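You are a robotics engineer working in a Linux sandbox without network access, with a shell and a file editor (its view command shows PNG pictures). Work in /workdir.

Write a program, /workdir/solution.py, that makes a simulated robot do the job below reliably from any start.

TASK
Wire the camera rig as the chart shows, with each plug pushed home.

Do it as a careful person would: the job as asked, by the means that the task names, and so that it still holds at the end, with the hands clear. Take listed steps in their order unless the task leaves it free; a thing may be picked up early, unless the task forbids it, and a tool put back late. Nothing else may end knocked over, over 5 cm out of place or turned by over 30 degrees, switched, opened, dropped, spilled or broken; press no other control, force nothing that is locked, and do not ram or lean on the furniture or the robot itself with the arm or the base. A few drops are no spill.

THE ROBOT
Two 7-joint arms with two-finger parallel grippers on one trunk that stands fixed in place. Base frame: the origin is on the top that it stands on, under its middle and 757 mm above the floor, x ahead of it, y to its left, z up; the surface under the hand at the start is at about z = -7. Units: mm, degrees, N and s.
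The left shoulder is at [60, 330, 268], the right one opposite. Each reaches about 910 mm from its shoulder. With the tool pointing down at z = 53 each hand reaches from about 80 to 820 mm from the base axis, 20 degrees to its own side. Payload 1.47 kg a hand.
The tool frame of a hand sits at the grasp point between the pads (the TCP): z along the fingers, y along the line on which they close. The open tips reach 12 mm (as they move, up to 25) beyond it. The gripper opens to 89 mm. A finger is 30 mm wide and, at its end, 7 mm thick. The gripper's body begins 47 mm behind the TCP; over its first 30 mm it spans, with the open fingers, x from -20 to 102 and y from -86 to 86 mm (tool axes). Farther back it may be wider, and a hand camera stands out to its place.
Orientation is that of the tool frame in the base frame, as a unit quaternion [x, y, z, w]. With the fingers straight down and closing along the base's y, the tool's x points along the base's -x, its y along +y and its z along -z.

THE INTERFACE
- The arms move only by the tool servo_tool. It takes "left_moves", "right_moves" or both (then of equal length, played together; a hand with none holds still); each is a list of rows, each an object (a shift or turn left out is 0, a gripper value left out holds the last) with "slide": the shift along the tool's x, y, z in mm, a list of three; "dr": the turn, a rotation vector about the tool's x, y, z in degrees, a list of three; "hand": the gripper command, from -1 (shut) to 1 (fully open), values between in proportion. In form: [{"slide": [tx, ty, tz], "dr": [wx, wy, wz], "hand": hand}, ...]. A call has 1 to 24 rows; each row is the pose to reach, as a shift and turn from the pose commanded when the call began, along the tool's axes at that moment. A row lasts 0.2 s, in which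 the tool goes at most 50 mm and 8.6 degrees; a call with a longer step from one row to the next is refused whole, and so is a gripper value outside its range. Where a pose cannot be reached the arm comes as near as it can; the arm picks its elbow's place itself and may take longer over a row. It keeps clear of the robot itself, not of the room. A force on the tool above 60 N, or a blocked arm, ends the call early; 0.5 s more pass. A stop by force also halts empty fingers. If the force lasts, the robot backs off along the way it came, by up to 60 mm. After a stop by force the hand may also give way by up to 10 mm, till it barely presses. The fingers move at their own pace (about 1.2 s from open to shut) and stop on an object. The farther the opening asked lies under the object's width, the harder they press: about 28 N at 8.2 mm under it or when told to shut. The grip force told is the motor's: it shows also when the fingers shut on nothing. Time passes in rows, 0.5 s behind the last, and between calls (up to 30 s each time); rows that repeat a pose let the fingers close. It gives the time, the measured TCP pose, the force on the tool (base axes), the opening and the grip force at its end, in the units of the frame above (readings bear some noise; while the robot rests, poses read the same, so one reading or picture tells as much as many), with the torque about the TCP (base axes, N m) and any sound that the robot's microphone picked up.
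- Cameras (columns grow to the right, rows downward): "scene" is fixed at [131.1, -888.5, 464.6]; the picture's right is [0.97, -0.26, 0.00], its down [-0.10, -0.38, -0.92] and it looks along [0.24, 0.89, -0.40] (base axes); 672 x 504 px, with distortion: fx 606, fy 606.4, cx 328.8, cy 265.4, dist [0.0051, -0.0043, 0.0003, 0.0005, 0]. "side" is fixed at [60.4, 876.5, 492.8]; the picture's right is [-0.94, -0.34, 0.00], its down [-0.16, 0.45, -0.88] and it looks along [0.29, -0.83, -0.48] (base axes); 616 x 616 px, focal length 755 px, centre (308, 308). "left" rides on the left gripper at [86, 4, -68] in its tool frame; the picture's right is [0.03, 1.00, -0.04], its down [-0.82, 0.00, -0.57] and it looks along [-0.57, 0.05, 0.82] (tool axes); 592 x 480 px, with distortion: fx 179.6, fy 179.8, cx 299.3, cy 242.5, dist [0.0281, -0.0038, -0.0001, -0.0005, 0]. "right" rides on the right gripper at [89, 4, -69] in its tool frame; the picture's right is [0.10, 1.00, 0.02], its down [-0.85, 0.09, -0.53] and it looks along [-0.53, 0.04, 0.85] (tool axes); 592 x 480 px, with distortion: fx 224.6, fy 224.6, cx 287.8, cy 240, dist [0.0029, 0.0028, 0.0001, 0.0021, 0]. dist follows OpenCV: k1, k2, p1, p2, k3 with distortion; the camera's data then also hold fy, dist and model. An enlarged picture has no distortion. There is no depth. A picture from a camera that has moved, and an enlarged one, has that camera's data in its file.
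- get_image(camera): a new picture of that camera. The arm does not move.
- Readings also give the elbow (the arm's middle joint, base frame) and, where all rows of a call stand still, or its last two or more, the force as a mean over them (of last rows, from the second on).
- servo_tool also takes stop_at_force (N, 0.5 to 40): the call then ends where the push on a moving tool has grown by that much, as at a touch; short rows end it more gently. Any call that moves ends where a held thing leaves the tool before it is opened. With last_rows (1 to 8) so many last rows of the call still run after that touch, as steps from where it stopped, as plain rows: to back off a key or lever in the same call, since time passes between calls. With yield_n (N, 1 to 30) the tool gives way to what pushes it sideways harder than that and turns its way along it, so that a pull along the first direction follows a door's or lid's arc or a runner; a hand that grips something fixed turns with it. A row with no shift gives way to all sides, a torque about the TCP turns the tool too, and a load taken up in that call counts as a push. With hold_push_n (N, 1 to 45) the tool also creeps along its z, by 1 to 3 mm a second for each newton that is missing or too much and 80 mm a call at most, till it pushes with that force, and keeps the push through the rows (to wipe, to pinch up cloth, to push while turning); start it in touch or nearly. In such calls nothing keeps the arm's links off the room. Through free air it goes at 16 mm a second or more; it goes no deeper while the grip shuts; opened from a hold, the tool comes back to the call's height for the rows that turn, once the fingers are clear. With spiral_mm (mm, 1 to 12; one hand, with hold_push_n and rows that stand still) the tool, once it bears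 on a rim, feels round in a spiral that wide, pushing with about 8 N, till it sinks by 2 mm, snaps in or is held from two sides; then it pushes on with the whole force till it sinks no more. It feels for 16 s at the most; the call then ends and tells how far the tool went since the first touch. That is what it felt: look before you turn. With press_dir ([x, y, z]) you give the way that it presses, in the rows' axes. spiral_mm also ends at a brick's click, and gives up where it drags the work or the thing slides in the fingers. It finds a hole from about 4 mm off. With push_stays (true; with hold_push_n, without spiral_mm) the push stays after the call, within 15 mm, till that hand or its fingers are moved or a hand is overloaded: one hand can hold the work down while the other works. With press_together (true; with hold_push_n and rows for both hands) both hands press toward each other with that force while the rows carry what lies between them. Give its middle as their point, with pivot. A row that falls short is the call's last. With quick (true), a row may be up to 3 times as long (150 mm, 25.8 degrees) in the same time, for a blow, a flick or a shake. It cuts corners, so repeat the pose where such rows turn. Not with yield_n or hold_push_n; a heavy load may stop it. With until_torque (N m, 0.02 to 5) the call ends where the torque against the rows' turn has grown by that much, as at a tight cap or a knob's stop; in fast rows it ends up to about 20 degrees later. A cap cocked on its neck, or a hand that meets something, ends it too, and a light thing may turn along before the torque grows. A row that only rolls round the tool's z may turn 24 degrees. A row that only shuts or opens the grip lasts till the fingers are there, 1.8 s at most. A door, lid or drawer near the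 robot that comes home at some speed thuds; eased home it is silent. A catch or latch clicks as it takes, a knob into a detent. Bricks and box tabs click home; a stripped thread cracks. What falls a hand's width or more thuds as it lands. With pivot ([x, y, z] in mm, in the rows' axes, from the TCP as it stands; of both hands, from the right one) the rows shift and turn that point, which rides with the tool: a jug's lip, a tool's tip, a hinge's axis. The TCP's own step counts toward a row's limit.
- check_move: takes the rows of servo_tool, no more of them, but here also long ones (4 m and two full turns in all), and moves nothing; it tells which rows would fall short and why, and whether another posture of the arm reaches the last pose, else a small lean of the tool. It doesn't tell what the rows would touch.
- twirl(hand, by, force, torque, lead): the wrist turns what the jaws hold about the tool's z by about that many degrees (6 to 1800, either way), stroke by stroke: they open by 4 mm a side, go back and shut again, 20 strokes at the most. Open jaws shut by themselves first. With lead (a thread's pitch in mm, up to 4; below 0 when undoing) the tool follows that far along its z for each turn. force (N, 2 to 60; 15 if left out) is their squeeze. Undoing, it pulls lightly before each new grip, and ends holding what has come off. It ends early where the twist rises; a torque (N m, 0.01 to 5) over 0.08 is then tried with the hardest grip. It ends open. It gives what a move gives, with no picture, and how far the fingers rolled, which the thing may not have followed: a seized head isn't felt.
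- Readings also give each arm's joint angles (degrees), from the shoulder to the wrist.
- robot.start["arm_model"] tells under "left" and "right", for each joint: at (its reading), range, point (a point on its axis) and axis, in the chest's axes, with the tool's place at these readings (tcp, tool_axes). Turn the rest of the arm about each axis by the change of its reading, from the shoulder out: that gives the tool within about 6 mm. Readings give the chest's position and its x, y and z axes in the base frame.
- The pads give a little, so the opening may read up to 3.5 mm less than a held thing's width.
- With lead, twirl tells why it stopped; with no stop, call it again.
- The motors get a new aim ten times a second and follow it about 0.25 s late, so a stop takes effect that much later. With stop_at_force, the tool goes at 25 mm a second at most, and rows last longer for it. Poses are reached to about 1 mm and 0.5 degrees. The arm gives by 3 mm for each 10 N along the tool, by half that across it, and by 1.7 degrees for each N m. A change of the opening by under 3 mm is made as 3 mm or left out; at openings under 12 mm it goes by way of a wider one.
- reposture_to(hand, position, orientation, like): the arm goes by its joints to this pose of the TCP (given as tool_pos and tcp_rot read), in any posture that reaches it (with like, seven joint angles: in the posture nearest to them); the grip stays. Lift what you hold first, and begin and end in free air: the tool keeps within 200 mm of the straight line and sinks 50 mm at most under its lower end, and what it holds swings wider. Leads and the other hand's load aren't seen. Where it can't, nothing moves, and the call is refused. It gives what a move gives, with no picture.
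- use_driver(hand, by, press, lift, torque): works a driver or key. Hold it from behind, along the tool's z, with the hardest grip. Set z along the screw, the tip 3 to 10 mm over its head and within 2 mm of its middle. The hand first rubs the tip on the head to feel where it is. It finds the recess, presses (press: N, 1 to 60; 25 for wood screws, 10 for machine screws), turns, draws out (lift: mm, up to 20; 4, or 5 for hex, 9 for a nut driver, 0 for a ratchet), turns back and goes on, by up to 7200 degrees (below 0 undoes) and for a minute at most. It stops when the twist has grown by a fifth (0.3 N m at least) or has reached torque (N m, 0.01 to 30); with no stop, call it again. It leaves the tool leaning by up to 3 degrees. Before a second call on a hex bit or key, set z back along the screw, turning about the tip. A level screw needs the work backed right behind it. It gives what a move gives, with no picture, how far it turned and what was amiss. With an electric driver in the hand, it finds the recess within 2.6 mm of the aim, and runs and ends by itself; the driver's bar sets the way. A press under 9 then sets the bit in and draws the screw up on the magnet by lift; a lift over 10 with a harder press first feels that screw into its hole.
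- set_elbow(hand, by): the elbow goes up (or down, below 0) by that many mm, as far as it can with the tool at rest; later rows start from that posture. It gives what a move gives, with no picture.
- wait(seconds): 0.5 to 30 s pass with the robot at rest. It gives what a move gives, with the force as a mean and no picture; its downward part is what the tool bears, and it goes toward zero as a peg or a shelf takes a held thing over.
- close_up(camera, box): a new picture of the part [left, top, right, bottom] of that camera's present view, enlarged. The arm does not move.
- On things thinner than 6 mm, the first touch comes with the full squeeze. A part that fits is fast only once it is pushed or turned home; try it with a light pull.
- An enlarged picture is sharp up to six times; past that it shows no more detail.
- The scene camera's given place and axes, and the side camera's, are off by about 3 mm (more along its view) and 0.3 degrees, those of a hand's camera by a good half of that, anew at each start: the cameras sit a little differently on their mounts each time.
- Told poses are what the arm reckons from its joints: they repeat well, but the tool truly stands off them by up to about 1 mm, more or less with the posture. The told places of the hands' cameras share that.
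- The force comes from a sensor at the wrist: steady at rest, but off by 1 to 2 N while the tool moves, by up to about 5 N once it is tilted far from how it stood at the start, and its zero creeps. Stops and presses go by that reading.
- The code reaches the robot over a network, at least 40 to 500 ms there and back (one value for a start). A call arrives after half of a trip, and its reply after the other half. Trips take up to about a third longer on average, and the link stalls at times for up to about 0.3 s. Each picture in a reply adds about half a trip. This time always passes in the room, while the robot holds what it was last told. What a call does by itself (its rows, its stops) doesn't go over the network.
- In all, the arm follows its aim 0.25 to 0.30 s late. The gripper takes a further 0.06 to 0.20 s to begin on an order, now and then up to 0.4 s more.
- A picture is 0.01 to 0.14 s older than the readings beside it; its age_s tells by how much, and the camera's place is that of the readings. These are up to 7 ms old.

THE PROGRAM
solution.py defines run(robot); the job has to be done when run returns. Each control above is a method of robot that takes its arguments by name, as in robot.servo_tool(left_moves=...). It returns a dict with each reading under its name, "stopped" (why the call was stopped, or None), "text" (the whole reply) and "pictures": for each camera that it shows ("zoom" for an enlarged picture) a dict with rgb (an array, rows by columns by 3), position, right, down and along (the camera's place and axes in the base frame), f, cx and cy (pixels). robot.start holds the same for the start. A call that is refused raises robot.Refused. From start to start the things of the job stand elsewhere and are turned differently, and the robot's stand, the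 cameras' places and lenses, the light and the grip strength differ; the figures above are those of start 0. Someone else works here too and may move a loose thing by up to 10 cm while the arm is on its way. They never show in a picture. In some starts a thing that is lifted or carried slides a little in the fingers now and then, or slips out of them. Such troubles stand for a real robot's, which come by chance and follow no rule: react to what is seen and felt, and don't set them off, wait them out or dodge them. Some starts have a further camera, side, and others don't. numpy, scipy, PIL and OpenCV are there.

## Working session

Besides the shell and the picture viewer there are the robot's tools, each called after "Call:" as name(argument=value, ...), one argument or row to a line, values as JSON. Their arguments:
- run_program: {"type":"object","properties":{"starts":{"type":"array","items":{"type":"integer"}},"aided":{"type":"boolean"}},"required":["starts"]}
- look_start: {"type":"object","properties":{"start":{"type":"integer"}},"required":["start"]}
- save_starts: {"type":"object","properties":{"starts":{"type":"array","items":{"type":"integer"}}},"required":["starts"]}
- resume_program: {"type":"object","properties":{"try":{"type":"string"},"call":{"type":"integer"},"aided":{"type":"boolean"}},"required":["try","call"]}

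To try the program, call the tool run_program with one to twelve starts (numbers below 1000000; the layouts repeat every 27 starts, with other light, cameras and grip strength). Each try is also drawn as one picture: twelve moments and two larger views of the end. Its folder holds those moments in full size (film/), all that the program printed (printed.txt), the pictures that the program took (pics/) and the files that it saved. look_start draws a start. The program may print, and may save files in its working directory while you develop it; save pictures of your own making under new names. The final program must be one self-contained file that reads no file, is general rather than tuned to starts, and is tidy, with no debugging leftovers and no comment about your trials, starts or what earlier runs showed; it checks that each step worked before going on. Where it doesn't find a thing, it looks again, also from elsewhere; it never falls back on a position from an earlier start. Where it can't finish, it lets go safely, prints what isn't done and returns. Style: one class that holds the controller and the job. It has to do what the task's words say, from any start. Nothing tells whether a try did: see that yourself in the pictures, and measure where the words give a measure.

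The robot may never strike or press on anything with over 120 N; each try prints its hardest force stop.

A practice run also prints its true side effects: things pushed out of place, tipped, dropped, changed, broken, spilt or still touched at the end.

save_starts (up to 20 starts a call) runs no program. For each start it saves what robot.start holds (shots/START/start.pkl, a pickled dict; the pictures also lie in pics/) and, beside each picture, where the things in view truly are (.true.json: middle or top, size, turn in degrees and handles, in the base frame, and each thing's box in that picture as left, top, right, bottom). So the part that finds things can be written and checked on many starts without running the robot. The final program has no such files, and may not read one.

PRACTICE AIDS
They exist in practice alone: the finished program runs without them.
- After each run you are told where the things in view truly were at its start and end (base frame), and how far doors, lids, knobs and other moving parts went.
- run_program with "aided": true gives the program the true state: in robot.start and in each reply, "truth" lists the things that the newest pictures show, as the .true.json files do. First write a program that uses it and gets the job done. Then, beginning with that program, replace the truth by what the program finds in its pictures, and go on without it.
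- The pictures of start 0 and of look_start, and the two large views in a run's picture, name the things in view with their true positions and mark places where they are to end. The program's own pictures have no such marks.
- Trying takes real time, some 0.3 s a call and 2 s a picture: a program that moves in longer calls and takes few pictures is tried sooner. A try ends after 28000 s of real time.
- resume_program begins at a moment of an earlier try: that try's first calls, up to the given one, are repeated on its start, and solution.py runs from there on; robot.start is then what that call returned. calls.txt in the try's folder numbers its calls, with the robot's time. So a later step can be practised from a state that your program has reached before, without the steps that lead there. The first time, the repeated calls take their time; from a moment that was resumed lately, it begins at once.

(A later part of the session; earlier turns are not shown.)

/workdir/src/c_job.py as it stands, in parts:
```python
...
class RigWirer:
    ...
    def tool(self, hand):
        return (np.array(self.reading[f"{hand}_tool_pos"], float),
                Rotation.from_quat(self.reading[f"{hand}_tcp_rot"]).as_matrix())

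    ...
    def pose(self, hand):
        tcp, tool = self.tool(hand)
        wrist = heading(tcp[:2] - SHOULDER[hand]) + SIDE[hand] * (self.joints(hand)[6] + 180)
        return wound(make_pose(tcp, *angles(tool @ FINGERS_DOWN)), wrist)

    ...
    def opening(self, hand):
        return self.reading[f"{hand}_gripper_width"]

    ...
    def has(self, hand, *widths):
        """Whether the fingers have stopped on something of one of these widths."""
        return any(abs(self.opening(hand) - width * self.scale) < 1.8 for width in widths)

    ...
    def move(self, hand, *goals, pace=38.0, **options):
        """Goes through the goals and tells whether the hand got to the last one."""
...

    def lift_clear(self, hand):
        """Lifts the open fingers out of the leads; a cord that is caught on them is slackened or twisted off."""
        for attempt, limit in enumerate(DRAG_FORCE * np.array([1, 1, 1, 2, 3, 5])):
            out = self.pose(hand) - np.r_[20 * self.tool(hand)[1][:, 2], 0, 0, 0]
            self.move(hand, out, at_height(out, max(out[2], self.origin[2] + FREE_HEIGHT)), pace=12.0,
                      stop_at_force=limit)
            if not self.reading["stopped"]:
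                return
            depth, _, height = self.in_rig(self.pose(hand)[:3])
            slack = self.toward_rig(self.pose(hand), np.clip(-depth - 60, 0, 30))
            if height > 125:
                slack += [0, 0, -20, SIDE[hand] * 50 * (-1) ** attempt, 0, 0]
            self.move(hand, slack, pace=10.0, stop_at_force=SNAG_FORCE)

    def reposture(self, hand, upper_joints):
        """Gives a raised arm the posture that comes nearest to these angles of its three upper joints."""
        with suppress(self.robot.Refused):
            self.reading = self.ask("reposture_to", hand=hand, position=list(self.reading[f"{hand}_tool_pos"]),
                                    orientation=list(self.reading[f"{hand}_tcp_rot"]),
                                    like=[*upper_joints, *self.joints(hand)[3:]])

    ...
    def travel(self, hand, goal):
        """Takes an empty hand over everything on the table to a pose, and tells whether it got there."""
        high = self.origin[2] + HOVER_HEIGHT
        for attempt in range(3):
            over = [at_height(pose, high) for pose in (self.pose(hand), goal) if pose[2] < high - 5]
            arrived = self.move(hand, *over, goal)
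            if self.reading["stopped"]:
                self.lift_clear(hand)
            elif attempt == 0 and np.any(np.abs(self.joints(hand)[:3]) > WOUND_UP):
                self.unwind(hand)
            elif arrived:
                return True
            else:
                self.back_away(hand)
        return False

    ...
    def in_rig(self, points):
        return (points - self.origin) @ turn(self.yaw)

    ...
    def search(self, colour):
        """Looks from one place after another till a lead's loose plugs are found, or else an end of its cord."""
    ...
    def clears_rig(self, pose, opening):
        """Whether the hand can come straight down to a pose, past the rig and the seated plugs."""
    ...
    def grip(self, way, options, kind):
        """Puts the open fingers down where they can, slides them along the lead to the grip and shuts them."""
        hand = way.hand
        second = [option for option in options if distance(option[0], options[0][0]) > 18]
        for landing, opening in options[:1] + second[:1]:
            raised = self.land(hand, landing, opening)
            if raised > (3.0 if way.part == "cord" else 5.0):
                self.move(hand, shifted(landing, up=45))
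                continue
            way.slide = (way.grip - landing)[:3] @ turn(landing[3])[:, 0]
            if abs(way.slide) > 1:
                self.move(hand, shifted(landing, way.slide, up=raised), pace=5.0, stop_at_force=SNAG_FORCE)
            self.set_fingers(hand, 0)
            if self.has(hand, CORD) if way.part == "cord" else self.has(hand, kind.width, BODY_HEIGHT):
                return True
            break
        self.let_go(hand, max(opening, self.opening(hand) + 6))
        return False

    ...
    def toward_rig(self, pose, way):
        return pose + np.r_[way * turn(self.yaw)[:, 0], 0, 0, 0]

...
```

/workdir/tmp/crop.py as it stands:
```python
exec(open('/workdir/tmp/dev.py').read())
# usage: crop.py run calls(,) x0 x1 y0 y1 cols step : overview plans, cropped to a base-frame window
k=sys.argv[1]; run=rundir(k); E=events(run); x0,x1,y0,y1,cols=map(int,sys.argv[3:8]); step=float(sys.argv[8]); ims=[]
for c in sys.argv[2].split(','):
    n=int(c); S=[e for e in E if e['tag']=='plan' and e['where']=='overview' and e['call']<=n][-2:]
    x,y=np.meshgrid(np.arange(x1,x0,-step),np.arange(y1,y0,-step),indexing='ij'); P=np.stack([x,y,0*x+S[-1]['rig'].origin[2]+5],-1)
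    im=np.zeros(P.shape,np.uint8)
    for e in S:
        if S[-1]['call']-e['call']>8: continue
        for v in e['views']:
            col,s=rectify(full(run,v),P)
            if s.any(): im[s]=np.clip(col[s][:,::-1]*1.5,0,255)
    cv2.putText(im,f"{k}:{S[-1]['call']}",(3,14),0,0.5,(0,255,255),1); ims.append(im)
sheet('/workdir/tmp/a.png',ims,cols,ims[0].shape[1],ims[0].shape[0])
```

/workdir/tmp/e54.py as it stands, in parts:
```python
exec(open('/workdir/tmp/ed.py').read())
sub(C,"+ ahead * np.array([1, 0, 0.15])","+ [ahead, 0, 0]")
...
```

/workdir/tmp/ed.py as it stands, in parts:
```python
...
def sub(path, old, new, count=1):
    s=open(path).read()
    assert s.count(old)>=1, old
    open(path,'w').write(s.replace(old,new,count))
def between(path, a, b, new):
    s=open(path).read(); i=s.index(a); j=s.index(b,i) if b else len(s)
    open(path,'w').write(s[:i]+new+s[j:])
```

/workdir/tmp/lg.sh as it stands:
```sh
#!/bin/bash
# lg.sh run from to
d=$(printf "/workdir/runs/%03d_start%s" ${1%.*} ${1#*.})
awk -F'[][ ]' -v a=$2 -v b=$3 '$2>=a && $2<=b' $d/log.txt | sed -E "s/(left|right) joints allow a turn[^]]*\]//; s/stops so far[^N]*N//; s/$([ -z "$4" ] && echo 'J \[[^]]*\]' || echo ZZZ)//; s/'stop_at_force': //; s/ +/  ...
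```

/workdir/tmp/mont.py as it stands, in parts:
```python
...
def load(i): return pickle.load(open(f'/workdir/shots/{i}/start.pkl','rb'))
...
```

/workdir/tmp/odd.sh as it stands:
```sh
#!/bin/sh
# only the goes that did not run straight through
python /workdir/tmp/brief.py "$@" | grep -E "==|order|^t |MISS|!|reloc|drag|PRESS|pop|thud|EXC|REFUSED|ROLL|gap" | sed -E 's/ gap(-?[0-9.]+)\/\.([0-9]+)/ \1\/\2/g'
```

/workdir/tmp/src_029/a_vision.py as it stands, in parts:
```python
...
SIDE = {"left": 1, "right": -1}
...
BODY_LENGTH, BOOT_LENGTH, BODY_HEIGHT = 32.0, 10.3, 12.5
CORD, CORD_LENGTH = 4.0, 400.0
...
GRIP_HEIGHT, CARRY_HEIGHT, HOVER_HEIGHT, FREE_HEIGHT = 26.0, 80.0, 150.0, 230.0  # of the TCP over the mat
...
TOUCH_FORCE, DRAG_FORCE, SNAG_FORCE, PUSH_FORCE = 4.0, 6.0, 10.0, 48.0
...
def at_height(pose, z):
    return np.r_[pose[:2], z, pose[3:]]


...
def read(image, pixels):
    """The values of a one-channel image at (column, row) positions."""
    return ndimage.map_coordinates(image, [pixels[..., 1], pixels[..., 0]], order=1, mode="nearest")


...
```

```bash
cd /workdir && cp -r src tmp/src_030 && tmp/odd.sh runs/030* | sed -E 's/( -?[0-9.]+\/[0-9]+){7,}//' | cut -c1-150
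```

```text
== runs/030_start159
< choose_order [black, green, white, red, blue, yellow]
 !reach
140 whi(389,-96,4) 1.35>CAMERA B L7@0 L-cord-out-drag !reach !reach
157 whi(287,25,49) 1.33>USB 2 c.74 L175@30 L H(-8,1,-5).82 H(-9,1,-5).79 H(-8,1,-5).91 !insert
256 red(414,106,-68) 1.33>STOP Lb-cord-reloc
350 blu(339,178,147) 0.79>CAMERA A c.14(z11,p3,r-17) MISS
379 blu(472,419,60) 0.00>CAMERA A L1@0 L-cord-out-drag
448 yel(197,-278,-80) 1.30>LOAD CEL L-cord-reloc
466 yel(280,-281,-58) 1.30>LOAD CEL c.85 R H(0,-0,1).84 P(5,0,0) snap
t 1274 ])} real 2000 cpu 25
== runs/030_start186
< choose_order [black, green, white, red, blue, yellow]
 !reach
144 whi(389,-99,7) 1.30>CAMERA B L7@0 L-cord-out-drag !reach !reach
293 blu(386,353,-51) 1.06>USB 1 Lb-cord-out-reloc
362 blu(447,397,57) 1.10>CAMERA A L3@0 L-cord-out-reloc
434 yel(199,-274,-81) 1.32>LOAD CEL c.86 L-reloc
455 yel(281,-296,-61) 1.31>LOAD CEL c.84 R H(1,0,2).80 snap
t 1206 ])} real 2022 cpu 21
== runs/030_start213
< choose_order [red, black, green, blue, white, yellow]
 !reach
108 bla(433,196,-9) 1.19>POWER c.78(z4,p-16,r-17) !grip MISS
146 bla(457,183,-32) 1.16>POWER L-cord-drag
250 blu(508,416,58) 1.27>CAMERA A L-cord-reloc
287 whi(389,-96,5) 1.35>CAMERA B L1@0 R-cord-out-drag
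301 whi(261,21,60) 1.30>USB 2 c.73 L156@20 L H(-11,-1,-2).73 H(-10,-0,-1).70 H(-12,1,-6).77 !insert
369 yel(196,-252,-39) 1.34>FORCE c.74 L52@-20 !check c.82 L36@-25 L-corner-reloc
423 yel(199,-282,-82) 1.32>LOAD CEL L1@0 L-cord-reloc
442 yel(277,-284,-59) 1.32>LOAD CEL c.85 R H(1,0,-0).95 P(9,-1,1) snap
t 953 ])} real 1692 cpu 22
== runs/030_start240
< choose_order [black, green, white, red, blue, yellow]
 !reach
151 whi(389,-97,5) 1.35>CAMERA B L10@0 L-cord-out-drag !reach !reach
168 whi(284,27,50) 1.24>USB 2 c.70 L145@20 L H(-11,1,-5).76 H(-10,1,-5).76 H(-10,1,-5).90 !insert
280 red(414,120,-64) 1.33>STOP Lb-cord-reloc
380 blu(328,181,145) 0.79>CAMERA A c.26(z-2,p-7,r75) MISS
411 blu(461,410,57) 0.00>CAMERA A L-cord-out-drag
490 yel(196,-277,-81) 1.32>LOAD CEL L-cord-reloc
508 yel(280,-284,-60) 1.31>LOAD CEL c.85 R H(0,0,-0).88 P(5,-2,1) snap
t 1254 ])} real 2086 cpu 24
== runs/030_start400
< choose_order [green, white, black, red, blue, yellow]
116 whi(335,106,91) 1.27>USB 2 c.70 L273@-40 !grip MISS
133 whi(335,113,95) 1.28>USB 2 c.64(z2,p-8,r-2) L279@-45 !grip MISS
150 whi(342,119,95) 1.29>USB 2 L-cord-reloc
303 blu(347,383,-10) 1.00>USB 1 L-cord-out-reloc
366 blu(332,412,69) 1.03>CAMERA A c.71 MISS
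389 blu(332,412,69) 1.01>CAMERA A L9@-0 L-cord-out-drag
459 yel(438,-327,-38) 1.29>LOAD CEL c.84 R H(-0,0,-1).96 snap
t 1191 ])} real 2049 cpu 24
== runs/030_start401
< choose_order [white, green, red, black, blue, yellow]
115 gre(365,-203,23) 1.17>NETWORK L14@0 R-cord-out-reloc
256 bla(406,12,30) 1.04>DC IN MISS
266 bla(406,10,27) 1.06>DC IN c.32(z1,p-19,r12) c.49(z1,p-6,r-55) MISS
278 bla(406,10,27) 1.07>DC IN c.31(z3,p-15,r20) c.53(z0,p-6,r54) L236@-25 L-out H(-0,1,0).69 P(2,-2,1) !FORCE !push H(0,-0,-2).67 snap
435 yel(424,-304,-22) 1.30>FORCE R-cord-reloc
451 yel(348,-240,14) 1.33>FORCE c.63 L23@0 R H(-0,1,-0).98 snap
t 984 ])} real 2037 cpu 19
== runs/030_start403
< choose_order [black, green, yellow, white, red, blue]
191 whi(394,-12,11) 1.13>CAMERA B c.77 L170@-0 R-out !carry !insert !carry
220 whi(405,-8,15) 1.00>CAMERA B L4@0 R-cord-out-drag
233 whi(308,-56,76) 1.34>CAMERA B c.70 L176@-55 !grip MISS
250 whi(296,-24,56) 1.31>USB 2 R-cord-drag
356 red(440,220,-15) 1.34>STOP L-cord-reloc
405 blu(332,334,-42) 1.22>USB 1 c.87 Lb-reloc
453 blu(388,372,56) 1.22>CAMERA A c.90 L206@45 L H(-2,2,-3).95 P(2,0,1) snap
t 943 ])} real 1741 cpu 22
== runs/030_start404
< choose_order [green, white, red, black, blue, yellow]
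120 whi(455,92,53) 1.15>USB 2 !grip MISS
134 whi(454,92,54) 1.12>USB 2 L-cord-out-drag
354 blu(334,324,-26) 1.05>USB 1 Lb-cord-out-reloc
428 yel(356,-332,-65) 1.31>LOAD CEL c.84 R H(-0,0,-1).00 snap
t 930 ])} real 1660 cpu 19
== runs/030_start405
< choose_order [black, green, blue, white, red, yellow]
38 bla(286,85,49) 1.23>POWER c.71 L H(-0,1,-1).90 P(0,-7,5) !push H(-0,1,-2).88 P(-2,-1,7) !FORCE !FORCE !push H(-2,0,6).78 P(0,2,3) snap
190 blu(336,424,63) 1.26>USB 1 L-cord-reloc
286 whi(411,-7,42) 1.33>USB 2 !check L-cord-reloc
337 red(210,239,18) 1.34>STOP BUT c.64 R-out-reloc
387 red(249,216,42) 1.18>STOP L39@0 R-cord-out-reloc
404 red(300,124,-28) 0.98>STOP c.50 MISS
411 red(300,124,-28) 1.00>STOP L3@0 R-cord-out-drag
492 yel(372,-368,-58) 1.29>LOAD CEL c.85 R H(-0,1,-0).00 P(5,1,2) snap
t 1178 ])} real 2063 cpu 19
== runs/030_start406
< choose_order [black, green, yellow, white, red, blue]
110 gre(349,-260,-40) 1.34>NETWORK c.84 R-out H(-1,1,-4).96 !reach snap
182 whi(351,-102,-20) 1.35>CAMERA B c.87 R H(-1,2,-4).93 !reach P(5,-1,1) snap
206 whi(448,-44,28) 1.26>USB 2 R-cord-reloc
267 red(434,71,-60) 1.32>STOP R-cord-reloc
319 blu(430,322,40) 1.32>USB 1 c.91 L159@0 L !carry !insert !carry
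339 blu(430,317,60) 1.31>USB 1 L20@0 L-cord-out-drag
352 blu(238,288,38) 1.22>CAMERA A c.83 R-reloc
373 blu(330,185,27) 1.10>USB 1 L2@0 L-cord-out-reloc
408 blu(356,285,48) 1.34>CAMERA A c.89 L7@0 L H(-1,2,-1).86 P(6,-1,0) snap
t 1005 ])} real 1794 cpu 20
== runs/030_start408
< choose_order [red, black, green, blue, white, yellow]
 !reach
297 whi(366,43,50) 1.02>USB 2 L4@0 L-cord-out-reloc
372 yel(215,-274,-74) 1.31>LOAD CEL c.83 L-reloc
394 yel(281,-287,-58) 1.30>LOAD CEL c.84 R H(0,-0,0).86 P(5,-1,0) snap !reach 0.1/83 0.8/51
t 983 ])} real 1802 cpu 17
== runs/030_start409
< choose_order [blue, red, black, white, green, yellow]
 !reach
118 red(434,42,-56) 1.32>STOP R-cord-reloc
238 whi(355,2,45) 1.19>USB 2 c.80(z1,p-11,r-1) L63@0 R-out H(-7,1,3).89 H(-7,0,3).83 H(-7,0,3).87 !insert
335 yel(226,-318,-36) 1.28>FORCE c.71 L253@40 !grip MISS
355 yel(213,-312,-34) 1.31>FORCE L9@0 L-cord-drag
374 yel(156,-173,-58) 1.26>LOAD CEL c.69 L157@-5 L-out-reloc
421 yel(372,-171,-41) 0.98>LOAD CEL L21@0 R-cord-drag
434 yel(386,-159,-14) 1.19>LOAD CEL R-cord-drag
447 yel(344,-121,30) 0.96>LOAD CEL !reach !grip MISS
466 yel(345,-121,32) 1.06>LOAD CEL c.65(z1,p-7,r4) MISS
481 yel(344,-122,32) 1.05>LOAD CEL MISS
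492 yel(362,-115,6) 0.00>LOAD CEL !reach !grip MISS
507 yel(346,-121,31) 0.98>LOAD CEL !grip MISS
555 yel(346,-121,33) 1.04>LOAD CEL MISS
566 yel(359,-115,9) 0.00>LOAD CEL L68@0 !grip MISS
582 yel(348,-120,24) 0.97>LOAD CEL Rb-cord-out-drag
614 yel(336,-138,81) 0.00>LOAD CEL !grip MISS
628 yel(328,-156,72) 1.16>LOAD CEL !grip MISS
645 yel(339,-140,51) 0.00>LOAD CEL L98@0 !grip MISS
659 yel(334,-153,68) 1.24>LOAD CEL c.73(z4,p-14,r-2) L226@-50 !grip MISS
706 yel(334,-133,65) 1.14>LOAD CEL L35@-0 !grip MISS
723 yel(337,-118,78) 0.00>LOAD CEL !grip MISS
738 yel(332,-136,65) 1.14>LOAD CEL L74@-0 !grip MISS
759 yel(342,-119,72) 0.00>LOAD CEL L78@0 !grip MISS
774 yel(338,-131,61) 1.09>LOAD CEL L2@0 !reach Rb-cord-out-drag
804 yel(321,-151,63) 0.00>LOAD CEL L36@-0 Rb-cord-out-drag
843 yel(276,-171,112) 1.19>LOAD CEL c.70(z0,p-5,r1) L23@0 Rb H(1,1,2).87 P(7,-2,1) snap
t 2134 ])} real 3011 cpu 43
```

View /workdir/runs/030_start409/film.png

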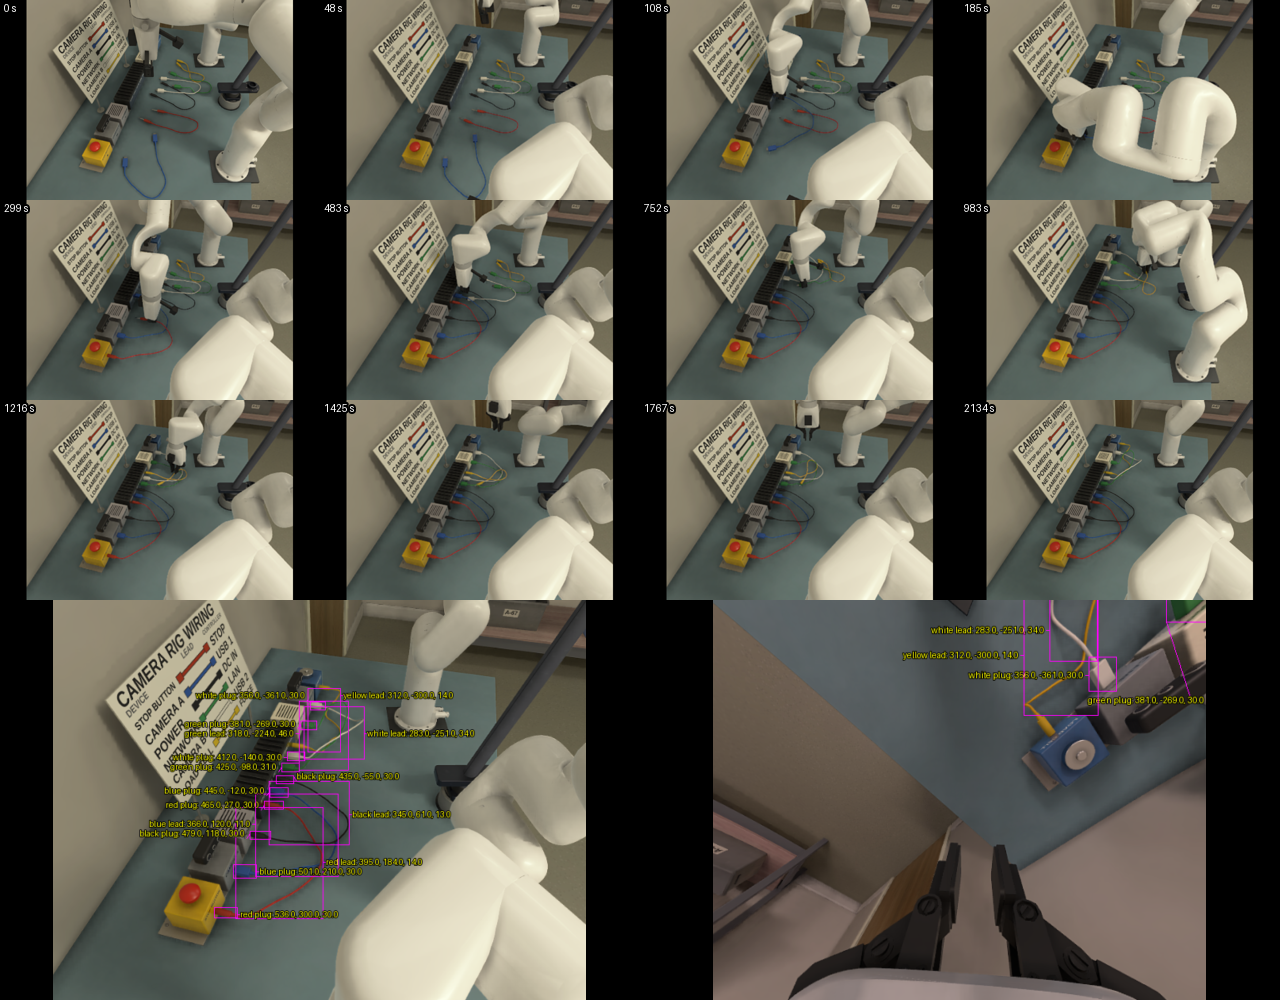

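```bash
cd /workdir && grep -n -i "above 60\|over 60\|backed off\|blocked\|force stop\|exceed" runs/030_start409/log.txt | cut -c1-260 | head; grep -n "stopped\|STOP" runs/030_start409/calls.txt | head -5; awk '{ if (match($0,/F \[[^]]*\]/)) { s=substr($0,RSTART+3,RLENGTH-4); split(s,a,","); m=sqrt(a[1]^2+a[2]^2+a[3]^2); if (m>22) print substr($0,1,230) } }' runs/030_start409/log.txt | head -20
```

```text
(no output)
```

```bash
cd /workdir && sed -E 's/.*J \[[^]]*\]//' runs/030_start409/log.txt | grep -v "^\[" | sed -E 's/[0-9.-]+/N/g' | sort | uniq -c | sort -rn | head -20 | cut -c1-200
```

```text
    585 
     31  stopped in row N (right hand): the force on the tool changed by as much as was asked; the commanded pose now l
     12  heard: snap
      7  stopped in row N (right hand): the force on the tool changed by as much as was asked; the commanded pose now 
      6  stopped in row N (left hand): the force on the tool changed by as much as was asked; the commanded pose now l
      5  the right tool went since the first touch: [N, N, N] stopped in row N (right hand): it sank and bears again, or is held from two sides; the commanded pose is now t
      4  the left tool went since the first touch: [N, N, N] stopped in row N (left hand): it sank and bears again, or is held from two sides; the commanded pose is now th
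      3  right hand out of reach, approached as far as the arm can: row N
      2  stopped in row N (left hand): the force on the tool changed by as much as was asked; the commanded pose now li
      1  the left tool went since the first touch: [N, N, N]
      1  stopped in row N (right hand): the force on the tool passed its limit at N N (the readings are from after the
      1  right hand out of reach, approached as far as the arm can: row N (row N: joint N at its end (N is at the shoul
```

```bash
cd /workdir && grep -n "passed its limit" runs/0[12]*/log.txt runs/03*/log.txt | cut -c1-220; n=$(grep "passed its limit" runs/030_start409/log.txt | sed -E 's/^\[([0-9]+).*/\1/'); tmp/lg.sh 30.409 $((n-6)) $((n+4)) 1 | grep -v free_place
```

```text
runs/012_start16/log.txt:613:[520 926]    . l 3  [319.5, 317.3, 132.7] F [16.4, 1.2, -7.7] w 36.7 0.1 J [63, -73, -59, 164, -59, 79, -139] stopped in row 3 (left hand): the force on the tool passed its limit at 67 N (the
runs/012_start16/log.txt:614:[521 928]    . l 9  [335.6, 310.9, 157.6] F [14.6, 13.5, -19.4] w 32.6 0.0 J [69, -67, -55, 158, -55, 81, -134] stopped in row 4 (left hand): the force on the tool passed its limit at 106 N (
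runs/012_start16/log.txt:764:[656 1194]    . l 22  [340.2, 224.5, 143.9] F [0.1, -0.3, -0.6] w 30.3 0.8 J [11, -27, 10, 157, 5, 51, 132] stopped in row 3 (left hand): the force on the tool passed its limit at 61 N (the r
runs/019_start42/log.txt:461:[391 748]    . r 7  [394.5, -106.6, 179.1] F [4.6, 8.3, -10.1] w 25.8 0.2 J [50, -2, -17, 126, 1, 66, -153] stopped in row 5 (right hand): the force on the tool passed its limit at 74 N (the 
runs/019_start42/log.txt:465:[395 752]    . r 13  [361.4, -162.5, 151.4] F [6.6, 12.3, -4.9] w 23.1 0.0 J [46, -21, -18, 151, -7, 47, -151] stopped in row 3 (right hand): the force on the tool passed its limit at 74 N (t
runs/025_start81/log.txt:233:[206 417]    . l 3 {'hold_push_n': 6.0, 'spiral_mm': 4} [391.3, 333.8, 43.4] F [2.4, 1.4, -5.4] w 17.9 25.8 J [94, -3, -95, 151, -4, 36, -173] left hand out of reach, approached as far as the
runs/028_start221/log.txt:1328:[888 1935]    . l 17  [422.2, 56.1, 125.2] F [2.4, -11.9, -12.9] w 28.8 5.5 J [30, 24, 5, 101, 4, 81, -160] stopped in row 4 (left hand): the force on the tool passed its limit at 71 N (the
runs/030_start409/log.txt:1375:[828 1972]    . r 22  [317.2, -290.9, 119.8] F [3.2, 8.8, -19.6] w 18.2 0.1 J [24, -33, -4, 166, -24, 51, 88] stopped in row 4 (right hand): the force on the tool passed its limit at 63 N (
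[822 1961] . r 13 {np.float64(12.0)} [323.9 -302.1 85.3] F [-0.1 6.1 -8.0] w 19.1 0.0 J [19 -28 -3 171 -35 38 103] stopped in row 3 FORCE
[823 1962] . r 1 {10.0} [329.1 -302.7 85.0] F [-0.8 6.0 -7.8] w 19.1 0.1 J [18 -27 -3 170 -35 37 104]
[824 1964] . r 13 {np.float64(18.0)} [322.2 -296.9 97.7] F [0.6 5.2 -7.6] w 18.8 0.2 J [21 -30 -3 170 -31 42 100] stopped in row 3 FORCE
[825 1966] . r 1 {10.0} [328.4 -298.8 96.9] F [0.0 6.2 -8.5] w 18.8 0.0 J [20 -29 -3 169 -31 42 100]
[826 1968] . r 12 {np.float64(30.0)} [318.6 -292.6 109.4] F [2.6 8.8 -17.5] w 18.5 0.1 J [23 -32 -3 168 -26 47 96] stopped in row 4 FORCE
[827 1970] . r 2 {10.0} [328.9 -295.1 108.6] F [-0.3 9.0 -17.1] w 18.5 0.0 J [22 -29 -4 166 -27 46 96]
[828 1972] . r 22 [317.2 -290.9 119.8] F [3.2 8.8 -19.6] w 18.2 0.1 J [24 -33 -4 166 -24 51 88] stopped in row 4 the force on the tool passed its limit at 63 N (the readings are from after the
[829 1973] . r 10 {np.float64(6.0)} [315.6 -288.8 118.8] F [2.5 5.5 -11.2] w 18.2 0.0 J [24 -32 -4 166 -23 51 88] stopped in row 2 FORCE
[830 1974] . r 2 {10.0} [329.7 -293.4 117.9] F [0.2 6.1 -11.4] w 18.2 0.1 J [23 -29 -5 164 -24 50 87]
[831 1976] . r 10 {np.float64(6.0)} [326.8 -291.1 118.9] F [0.5 5.0 -3.6] w 18.5 0.0 J [23 -29 -5 163 -23 51 86] stopped in row 2 FORCE
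[832 1977] . r 1 {10.0} [331.5 -291.9 119.3] F [-0.1 4.5 -2.3] w 13.9 0.0 J [23 -28 -5 163 -24 50 86]
```

```bash
cd /workdir && tmp/lg.sh 30.409 804 845 | grep -v free_place | cut -c1-170; python tmp/crop.py 30.409 335,374,421,447,582,659,774,804,843 100 450 -480 -50 5 1.5
```

```text
[804 1923] < hidden_plugs [{colour=yellow pose=[ 320.6 -151.3 3.5 63. 0. 0. ] score=0.00}]
[804 1923] > plug_in [{colour=yellow pose=[ 320.6 -151.3 3.5 63. 0. 0. ] score=0.00} {name=LOAD CELL colour=yellow place=[ 349.4 -457.5 30. ] filled=False}]
[805 1931] . r 22 [311.5 -216.9 223.8] F [0.7 0.4 -0.1] w 20.1 0.1 
[806 1934] . r 11 [313.9 -252.2 146.6] F [0.4 -0.2 -0.7] w 20.1 0.0 
[807 1934] landing 36 [-0. -1.3 0. ] 6.5
[809 1936] . r 1 [314.1 -251.4 146.9] F [0.6 0.1 -0.5] w 11.9 0.0 
[810 1938] . r 5 [314.5 -252.4 44.2] F [0.9 0.2 -0.4] w 11.9 0.0 
[811 1939] . r 0 {'by': -35.10000000000002} [314.5 -252.6 44.1] F [0.6 0.4 -0.6] w 11.9 0.0 
[812 1942] . r 9 {4.0} [314.3 -252.2 23.0] F [1.0 -0.5 2.2] w 11.9 0.1 
[813 1944] . r 1 [314.1 -252.4 22.0] F [0.9 0.2 -0.5] w 2.6 27.8 
[813 1944] < grip True
[813 1944] < fetch {hand=right grip=[ 314.1 -252.2 22.3 -240. 0. 0. ] part=cord direct=False roll=0.00 back_out=49.50 behind=106.30 drag=True cost=26.31 slide=0.00}
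[814 1948] . r 7 {6.0} [310.4 -312.1 36.7] F [0.6 0.8 -0.6] w 2.6 28.2 
[815 1950] . r 1 [310.5 -312.0 36.7] F [0.3 0.5 -0.5] w 19.5 0.0 
[816 1952] . r 17 {np.float64(6.0)} [306.8 -305.9 66.1] F [1.0 2.0 -2.1] w 19.1 0.0 stopped in row 4 FORCE
[817 1954] . r 3 {10.0} [325.4 -310.7 64.7] F [-0.2 3.7 -3.0] w 19.1 0.0 
[818 1956] . r 14 {np.float64(6.0)} [323.3 -307.7 73.0] F [0.0 4.1 -3.8] w 19.1 0.1 stopped in row 2 FORCE
[819 1957] . r 1 {10.0} [327.8 -309.0 72.4] F [-0.8 5.3 -5.2] w 19.1 0.2 
[820 1958] . r 14 {np.float64(6.0)} [325.4 -305.7 77.9] F [-0.5 5.5 -6.5] w 19.1 0.0 stopped in row 2 FORCE
[821 1959] . r 1 {10.0} [327.9 -307.0 78.3] F [-1.0 8.2 -8.7] w 19.1 0.1 
[822 1961] . r 13 {np.float64(12.0)} [323.9 -302.1 85.3] F [-0.1 6.1 -8.0] w 19.1 0.0 stopped in row 3 FORCE
[823 1962] . r 1 {10.0} [329.1 -302.7 85.0] F [-0.8 6.0 -7.8] w 19.1 0.1 
[824 1964] . r 13 {np.float64(18.0)} [322.2 -296.9 97.7] F [0.6 5.2 -7.6] w 18.8 0.2 stopped in row 3 FORCE
[825 1966] . r 1 {10.0} [328.4 -298.8 96.9] F [0.0 6.2 -8.5] w 18.8 0.0 
[826 1968] . r 12 {np.float64(30.0)} [318.6 -292.6 109.4] F [2.6 8.8 -17.5] w 18.5 0.1 stopped in row 4 FORCE
[827 1970] . r 2 {10.0} [328.9 -295.1 108.6] F [-0.3 9.0 -17.1] w 18.5 0.0 
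[828 1972] . r 22 [317.2 -290.9 119.8] F [3.2 8.8 -19.6] w 18.2 0.1 stopped in row 4 the force on the tool passed its limit at 63 N (the readings are from after the
[829 1973] . r 10 {np.float64(6.0)} [315.6 -288.8 118.8] F [2.5 5.5 -11.2] w 18.2 0.0 stopped in row 2 FORCE
[830 1974] . r 2 {10.0} [329.7 -293.4 117.9] F [0.2 6.1 -11.4] w 18.2 0.1 
[831 1976] . r 10 {np.float64(6.0)} [326.8 -291.1 118.9] F [0.5 5.0 -3.6] w 18.5 0.0 stopped in row 2 FORCE
[832 1977] . r 1 {10.0} [331.5 -291.9 119.3] F [-0.1 4.5 -2.3] w 13.9 0.0 
[833 1979] . r 10 {np.float64(6.0)} [330.6 -291.5 119.3] F [0.3 3.9 -7.2] w 13.9 0.1 stopped in row 2 FORCE
[834 1980] . r 1 {10.0} [332.1 -292.5 119.4] F [0.0 4.7 -8.4] w 13.9 0.1 
[835 1981] . r 10 {np.float64(12.0)} [328.1 -288.1 124.4] F [0.6 4.5 -9.5] w 13.9 0.1 stopped in row 2 FORCE
[836 1984] . r 8 {10.0} [334.3 -288.7 108.6] F [1.3 3.1 -1.6] w 14.5 0.0 
[837 1987] . r 11 {np.float64(18.0)} [327.2 -285.0 143.0] F [2.7 6.9 -7.7] w 13.9 0.1 stopped in row 5 FORCE
[838 1990] . r 8 {10.0} [333.4 -288.0 125.4] F [0.3 0.3 -0.7] w 17.5 0.0 
[839 1994] . r 9 {np.float64(30.0)} [332.5 -282.5 227.8] F [0.4 0.3 -0.4] w 17.5 0.1 
[840 2000] . r 22 [314.2 -187.3 333.3] F [0.8 0.5 -0.4] w 17.5 0.1 
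[841 2002] . r 9 [305.2 -148.1 377.4] F [0.5 0.0 -0.5] w 17.5 0.0 
[843 2002] < search [{colour=yellow pose=[ 275.8 -170.6 3.5 112.1 0. 0. ] score=1.19}]
[843 2002] > plug_in [{colour=yellow pose=[ 275.8 -170.6 3.5 112.1 0. 0. ] score=1.19} {name=LOAD CELL colour=yellow place=[ 349.4 -457.5 30. ] filled=False}]
[844 2009] . r 22 [288.5 -168.3 227.6] F [0.4 0.3 -0.4] w 17.5 0.0 
[845 2012] . r 12 [279.9 -178.6 147.4] F [0.6 0.1 -0.6] w 17.5 0.0 
```

View /workdir/tmp/a.png

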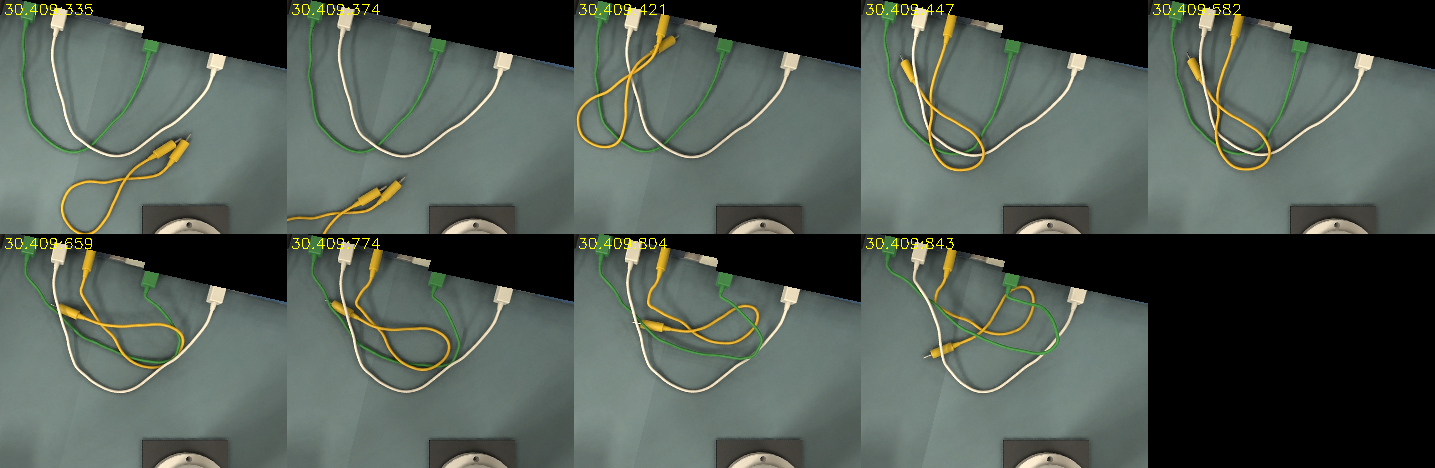

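```bash
cd /workdir && tmp/lg.sh 30.409 421 520 | grep -v "free_place\|search\|hidden_plugs" | sed -E 's/colour=yellow //g; s/\{name=.*//; s/np.float64//' | cut -c1-165
```

```text
[421 1027] > plug_in [{pose=[ 371.5 -170.7 3.5 -40.8 0. 0. ] score=0.98} 
[422 1032] . r 7 [281.2 -57.0 147.6] F [0.9 0.1 -0.1] w 27.7 0.0 
[423 1032] landing 21 [0. 0. 0.] 9.0
[425 1034] . r 1 [281.3 -57.1 147.6] F [0.9 0.1 -0.2] w 16.8 0.0 
[426 1036] . r 5 [281.4 -58.4 45.0] F [0.6 0.2 0.0] w 16.8 0.0 
[427 1039] . r 10 {4.0} [280.9 -58.9 21.8] F [0.7 0.0 0.1] w 16.8 0.0 
[428 1041] . r 1 [280.9 -59.1 21.8] F [0.9 -0.3 -0.1] w 3.3 28.0 
[428 1041] < grip True
[428 1041] < fetch {hand=right grip=[280.9 -58.6 22.3 -22.8 0. 0. ] part=cord direct=False roll=0.00 back_out=0 behind=146.30 drag=True cost=10.90 slide=0.00}
[429 1046] . r 19 {6.0} [230.8 -126.4 29.6] F [4.5 -1.4 0.3] w 3.3 28.9 stopped in row 10 FORCE
[430 1048] . r 1 [231.9 -127.0 29.5] F [0.5 0.0 -0.3] w 20.1 0.0 
[431 1057] . r 17 {(6.0)} [233.3 -125.8 225.8] F [0.5 0.2 -0.3] w 20.1 0.0 
[432 1059] . r 5 [305.3 -148.2 378.8] F [0.5 0.2 -0.6] w 20.1 0.0 
[434 1059] > plug_in [{pose=[ 386.5 -159.1 3.5 -14. 0. 0. ] score=1.19} 
[435 1063] . r 8 [276.6 -172.8 146.4] F [0.6 0.0 -0.1] w 20.1 0.0 
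[436 1063] landing 0 [0. 0. 0.] 9.0
[438 1066] . r 1 [276.7 -172.9 146.8] F [0.6 0.0 -0.2] w 17.2 0.0 
[439 1067] . r 5 [275.5 -170.4 44.1] F [0.6 0.1 -0.4] w 17.2 0.0 
[440 1070] . r 9 {4.0} [276.8 -170.2 22.3] F [0.6 0.1 0.0] w 17.2 0.0 
[441 1072] . r 1 [276.8 -170.1 22.4] F [0.7 0.0 0.0] w 2.6 27.7 
[441 1072] < grip True
[441 1072] < fetch {hand=right grip=[ 276.2 -170.5 22.3 38. 0. 0. ] part=cord direct=False roll=0.00 back_out=0 behind=116.30 drag=True cost=10.49 slide=0.00}
[442 1076] . r 10 {6.0} [230.6 -230.7 35.9] F [3.6 0.0 -0.3] w 2.6 27.7 stopped in row 10 FORCE
[443 1078] . r 1 [228.0 -229.8 34.3] F [1.8 0.9 -0.3] w 19.5 0.0 
[444 1086] . r 17 {(6.0)} [231.0 -224.9 227.8] F [0.5 0.1 -0.5] w 19.5 0.0 
[445 1089] . r 11 [305.1 -148.4 376.7] F [0.3 0.0 -0.4] w 19.5 0.1 
[447 1089] > plug_in [{pose=[ 344.4 -121.2 3.5 30. 0. 0. ] score=0.96} 
[448 1096] . r 22 [288.9 -166.9 253.9] F [0.9 0.3 -0.3] w 19.5 0.0 
[449 1101] . r 19 [271.8 -182.3 147.5] F [1.1 0.2 -0.3] w 19.5 0.0 
[450 1101] landing 0 [0. 0. 0.] 9.0
[452 1103] . r 1 [271.8 -182.1 147.5] F [0.9 0.0 -0.4] w 16.8 0.1 
[453 1105] . r 5 [271.2 -182.0 44.0] F [0.7 0.0 -0.1] w 16.8 0.1 
[454 1107] . r 0 {'by': -34.799999999999955} [271.9 -182.1 44.4] F [0.7 0.1 -0.2] w 16.8 0.1 right hand out of reach approached as far as the arm can: row 1
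[455 1110] . r 9 {4.0} [271.8 -182.1 21.9] F [0.6 0.4 0.2] w 16.8 0.1 stopped in row 9 FORCE
[456 1111] . r 1 [271.8 -182.2 21.8] F [0.7 0.0 -0.3] w 2.3 28.1 
[457 1113] . r 1 [271.8 -182.3 21.9] F [1.2 0.0 0.2] w 16.8 0.4 
[458 1122] . r 18 {(6.0)} [271.1 -182.0 227.4] F [1.0 0.1 -0.6] w 16.8 0.0 
[458 1122] < grip False
[458 1122] < fetch None
[459 1127] . r 22 [289.6 -163.3 307.9] F [0.5 0.1 -0.4] w 16.5 0.0 
[460 1132] . r 19 [304.8 -148.7 377.0] F [0.6 -0.3 -0.2] w 16.5 0.2 
[463 1136] . r 12 [279.5 -590.3 279.9] F [0.7 0.2 -0.5] w 16.5 0.1 
[464 1140] . l 13 [378.8 141.8 376.5] F [0.2 -0.4 -0.6] w 22.8 0.1 
[466 1140] > plug_in [{pose=[ 345. -121.3 3.5 32. 0. 0. ] score=1.06} 
[467 1145] . l 13 [278.2 590.6 278.4] F [0.3 0.4 -0.4] w 22.8 0.0 
[468 1148] . r 14 [337.5 -125.8 148.7] F [1.1 0.3 -0.3] w 16.5 0.1 
[469 1150] . r 5 [322.0 -122.7 297.4] F [1.0 0.1 -0.4] w 16.5 0.0 
[470 1153] . r 0 [321.8 -122.2 297.6] F [1.0 0.0 0.0] w 16.8 0.0 
[471 1154] . r 4 [337.5 -126.3 147.3] F [0.5 0.4 -0.4] w 16.5 0.0 
[473 1157] . r 3 [295.6 -58.7 147.0] F [0.8 0.2 -0.5] w 16.5 0.0 
[474 1157] fit close_look [-2. -0.1 1.4 -1.1 -6.6 4.2] 0.65 true None
[474 1157] < close_look {pose=[ 344.2 -122. 4.9 28.2 -6.6 0. ]}
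[474 1157] < fetch None
[475 1160] . r 7 [304.9 -149.1 377.4] F [0.8 0.0 -0.4] w 16.5 0.1 
[478 1166] . r 12 [278.8 -588.4 280.8] F [0.8 0.1 -0.3] w 16.5 0.1 
[479 1170] . l 13 [378.1 143.3 376.7] F [0.3 0.6 -0.3] w 22.8 0.0 
[481 1170] > plug_in [{pose=[ 344.4 -121.9 3.5 31.9 0. 0. ] score=1.05} 
[482 1176] . l 13 [282.1 588.7 279.7] F [0.1 0.4 -0.3] w 22.8 0.1 
[483 1182] . r 22 [288.8 -320.8 188.4] F [1.0 0.2 -0.3] w 16.5 0.0 
[484 1185] . r 10 [278.7 -197.8 147.9] F [0.8 0.2 -0.3] w 16.5 0.1 
[485 1185] < fetch None
[486 1191] . r 22 [293.9 -170.0 277.2] F [0.6 0.4 -0.7] w 16.5 0.0 
[487 1195] . r 17 [304.6 -149.2 377.9] F [0.9 0.3 -0.5] w 16.5 0.1 
[490 1198] . r 1 [305.9 -148.0 376.3] F [0.9 0.7 -0.4] w 16.5 0.1 
[492 1198] > plug_in [{pose=[ 361.7 -115.2 3.5 6. 0. 0. ] score=0.00} 
[493 1205] . r 22 [283.3 -175.9 256.5] F [1.1 0.6 -0.5] w 16.5 0.0 
[494 1210] . r 20 [263.0 -198.7 148.0] F [1.1 0.4 -0.4] w 16.5 0.0 
[495 1210] landing 0 [0. 0. 0.] 9.0
[497 1212] . r 1 [262.9 -198.8 147.9] F [1.0 0.5 -0.4] w 16.5 0.0 
[498 1215] . r 5 [263.1 -199.5 43.9] F [0.9 0.1 -0.3] w 16.5 0.1 
[499 1216] . r 0 {'by': -26.899999999999977} [263.1 -199.7 44.1] F [1.2 0.2 -0.4] w 16.5 0.0 right hand out of reach approached as far as the arm can: row 1
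[500 1218] . r 9 {4.0} [263.5 -199.1 22.2] F [1.0 0.0 -0.1] w 16.5 0.1 
[501 1220] . r 1 [263.4 -199.1 22.2] F [0.9 0.2 -0.2] w 2.3 27.6 
[502 1222] . r 1 [263.4 -199.1 22.2] F [1.0 0.1 -0.4] w 16.5 0.0 
[503 1231] . r 18 {(6.0)} [264.3 -198.8 227.6] F [0.9 0.0 -0.3] w 16.5 0.0 
[503 1231] < grip False
[503 1231] < fetch None
[504 1236] . r 22 [286.2 -172.1 305.5] F [0.9 0.1 -0.3] w 16.5 0.1 
[505 1241] . r 20 [305.9 -148.5 377.5] F [0.9 0.3 -0.4] w 16.5 0.1 
[507 1241] > plug_in [{pose=[ 345.7 -120.9 3.5 31.1 0. 0. ] score=0.98} 
[508 1247] . r 12 [279.3 -589.0 281.3] F [0.9 0.5 -0.2] w 16.5 0.0 
[509 1249] . r 3 [209.2 -572.0 297.2] F [1.1 0.2 -0.2] w 16.5 0.0 
[510 1252] . r 0 [209.2 -571.9 297.4] F [1.1 0.5 -0.2] w 16.5 0.1 
[511 1253] . r 2 [279.6 -590.2 279.7] F [1.1 0.4 -0.3] w 16.5 0.0 
[512 1258] . l 21 [274.5 -182.4 148.5] F [0.0 0.4 -0.2] w 22.8 0.1 
[513 1258] landing 0 [0. 0. 0.] 9.0
[515 1261] . l 1 [274.7 -181.5 149.5] F [0.2 0.6 -0.5] w 16.8 0.1 
[516 1263] . l 5 [271.4 -182.5 43.6] F [0.5 0.8 -0.4] w 16.8 0.1 
[517 1266] . l 9 {4.0} [272.3 -180.8 23.2] F [0.4 0.5 -0.4] w 16.8 0.1 
[518 1267] . l 1 [272.1 -181.0 23.2] F [0.3 0.4 -0.4] w 2.3 28.6 
[519 1269] . l 1 [272.1 -181.0 23.2] F [0.3 0.4 -0.3] w 16.5 0.0 
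[520 1278] . l 18 {(6.0)} [272.5 -181.1 227.2] F [0.2 0.5 -0.4] w 16.5 0.1 
[520 1278] < grip False
[520 1278] < fetch None
```

```bash
cd /workdir && cat > tmp/t60.py <<'EOF'
import re,glob,collections
H=collections.Counter()
for f in sorted(glob.glob('runs/0[23]*/log.txt')):
    L=open(f).read().split('\n')
    for i,l in enumerate(L):
        if '< grip' in l:
            ok='True' in l
            # find the shut
            for j in range(i-1,max(i-14,0),-1):
                if 'landing' in L[j]: j=None;break
                m=re.search(r' w ([-0-9.]+) ([-0-9.]+)',L[j])
                if m and float(m[2])>8: break
            else: j=None
            if j is None: H[(-1,ok)]+=1
            else:
                w=float(m[1]); H[(round(w*2)/2 if w<7 else round(w),ok)]+=1
for k in sorted(H): print(k,H[k],end='; ')
EOF
python tmp/t60.py
```

```text
(-1, False) 97; (0.0, False) 4; (2.0, False) 2; (2.5, False) 9; (2.5, True) 22; (3.0, False) 8; (3.0, True) 99; (3.5, False) 2; (3.5, True) 120; (4.5, True) 3; (5.0, True) 3; (5.5, False) 3; (5.5, True) 2; (6.0, False) 4; (6.5, False) 5; (7, False) 8; (8, False) 1; (12, True) 308; (13, True) 161; (14, True) 1; (15, False) 1; (18, True) 411; (19, False) 1; (19, True) 69; (20, True) 3; (23, False) 1; (28, False) 3; 
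```

```bash
cd /workdir && cat > tmp/e.py <<'EOF'
exec(open('tmp/ed.py').read())
sub(C, '''            if self.has(hand, CORD) if way.part == "cord" else self.has(hand, kind.width, BODY_HEIGHT):
''', '''            if 1.0 < self.opening(hand) < CORD + 1.8 if way.part == "cord" else self.has(hand, kind.width, BODY_HEIGHT):
''')
between(C, '    def lift_clear(self, hand):', '    def reposture(', '''    def lift_clear(self, hand):
        """Lifts the open fingers out of the leads; a cord that is caught on them is slackened or twisted off."""
        for attempt, limit in enumerate(DRAG_FORCE * np.array([1, 1, 1, 1, 1, 2, 2, 3, 3, 4, 5])):
            if attempt:
                depth, _, height = self.in_rig(self.pose(hand)[:3])
                slack = self.toward_rig(self.pose(hand), np.clip(-depth - 60, 0, 30))
                twisted = slack + [0, 0, -np.clip(height - 70, 0, 20), -SIDE[hand] * 50 * (-1) ** attempt, 0, 0]
                room = height > 125 or attempt > 2 and height > 60 and self.clears_rig(twisted, self.opening(hand))
                self.move(hand, twisted if room else slack, pace=10.0, stop_at_force=SNAG_FORCE)
            out = self.pose(hand) - np.r_[20 * self.tool(hand)[1][:, 2], 0, 0, 0]
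            self.move(hand, out, at_height(out, max(out[2], self.origin[2] + FREE_HEIGHT)), pace=12.0,
                      stop_at_force=limit)
            if not self.reading["stopped"]:
                return

''')
sub(C, '''            arrived = self.move(hand, *over, goal)
''', '''            wary = {"stop_at_force": 3 * SNAG_FORCE} if self.reading["stopped"] else {}
            arrived = self.move(hand, *over, goal, **wary)
''')
EOF
python tmp/e.py && sed -n 84,150p src/c_job.py; python - <<'EOF'
import pickle,glob
f=glob.glob('/workdir/shots/*/start.pkl')[0]; s=pickle.load(open(f,'rb')); print('stopped' in s, s.get('stopped'))
EOF
```

```text
    def lift_clear(self, hand):
        """Lifts the open fingers out of the leads; a cord that is caught on them is slackened or twisted off."""
        for attempt, limit in enumerate(DRAG_FORCE * np.array([1, 1, 1, 1, 1, 2, 2, 3, 3, 4, 5])):
            if attempt:
                depth, _, height = self.in_rig(self.pose(hand)[:3])
                slack = self.toward_rig(self.pose(hand), np.clip(-depth - 60, 0, 30))
                twisted = slack + [0, 0, -np.clip(height - 70, 0, 20), -SIDE[hand] * 50 * (-1) ** attempt, 0, 0]
                room = height > 125 or attempt > 2 and height > 60 and self.clears_rig(twisted, self.opening(hand))
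                self.move(hand, twisted if room else slack, pace=10.0, stop_at_force=SNAG_FORCE)
            out = self.pose(hand) - np.r_[20 * self.tool(hand)[1][:, 2], 0, 0, 0]
            self.move(hand, out, at_height(out, max(out[2], self.origin[2] + FREE_HEIGHT)), pace=12.0,
                      stop_at_force=limit)
            if not self.reading["stopped"]:
                return

    def reposture(self, hand, upper_joints):
        """Gives a raised arm the posture that comes nearest to these angles of its three upper joints."""
        with suppress(self.robot.Refused):
            self.reading = self.ask("reposture_to", hand=hand, position=list(self.reading[f"{hand}_tool_pos"]),
                                    orientation=list(self.reading[f"{hand}_tcp_rot"]),
                                    like=[*upper_joints, *self.joints(hand)[3:]])

    def ease_elbow(self, hand):
        """Swings an upper arm aside that stands upright and twisted, where the hand would move in jerks."""
        over = self.reading[f"{hand}_elbow"][2] - ELBOW_HEIGHT
        if over > 20 and abs(self.joints(hand)[2]) > 40:
            with suppress(self.robot.Refused):
                self.reading = self.ask("set_elbow", hand=hand, by=-over)

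    def unwind(self, hand):
        """Takes a hand high up and off the rig, and gives its arm the plain posture there."""
        raised = at_height(self.pose(hand), max(self.pose(hand)[2], self.origin[2] + 2 * HOVER_HEIGHT))
        self.move(hand, raised, self.off_rig(raised, 110))
        if self.pose(hand)[2] > self.origin[2] + FREE_HEIGHT:
            self.reposture(hand, (0, 0, 0))

    def back_away(self, hand):
        """Draws a hand that the robot itself hems in toward the middle of the mat."""
        pose, middle = self.pose(hand), self.from_rig([-150, 0, 0])
        step = (middle - pose[:3])[:2] * 80 / max(80, distance(middle, pose))
        self.move(hand, pose + np.r_[step, 0, 0, 0, 0], pace=12.0, stop_at_force=DRAG_FORCE)

    def travel(self, hand, goal):
        """Takes an empty hand over everything on the table to a pose, and tells whether it got there."""
        high = self.origin[2] + HOVER_HEIGHT
        for attempt in range(3):
            over = [at_height(pose, high) for pose in (self.pose(hand), goal) if pose[2] < high - 5]
            wary = {"stop_at_force": 3 * SNAG_FORCE} if self.reading["stopped"] else {}
            arrived = self.move(hand, *over, goal, **wary)
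            if self.reading["stopped"]:
                self.lift_clear(hand)
            elif attempt == 0 and np.any(np.abs(self.joints(hand)[:3]) > WOUND_UP):
                self.unwind(hand)
            elif arrived:
                return True
            else:
                self.back_away(hand)
        return False

    def park(self, hand):
        aside = make_pose([280, SIDE[hand] * 590, 280], SIDE[hand] * 60)
        if np.linalg.norm(self.pose(hand)[:3] - aside[:3]) > 20:
            self.travel(hand, aside)
        return distance(self.pose(hand), aside) < 100

    def bring(self, hand, goal):
True None
```

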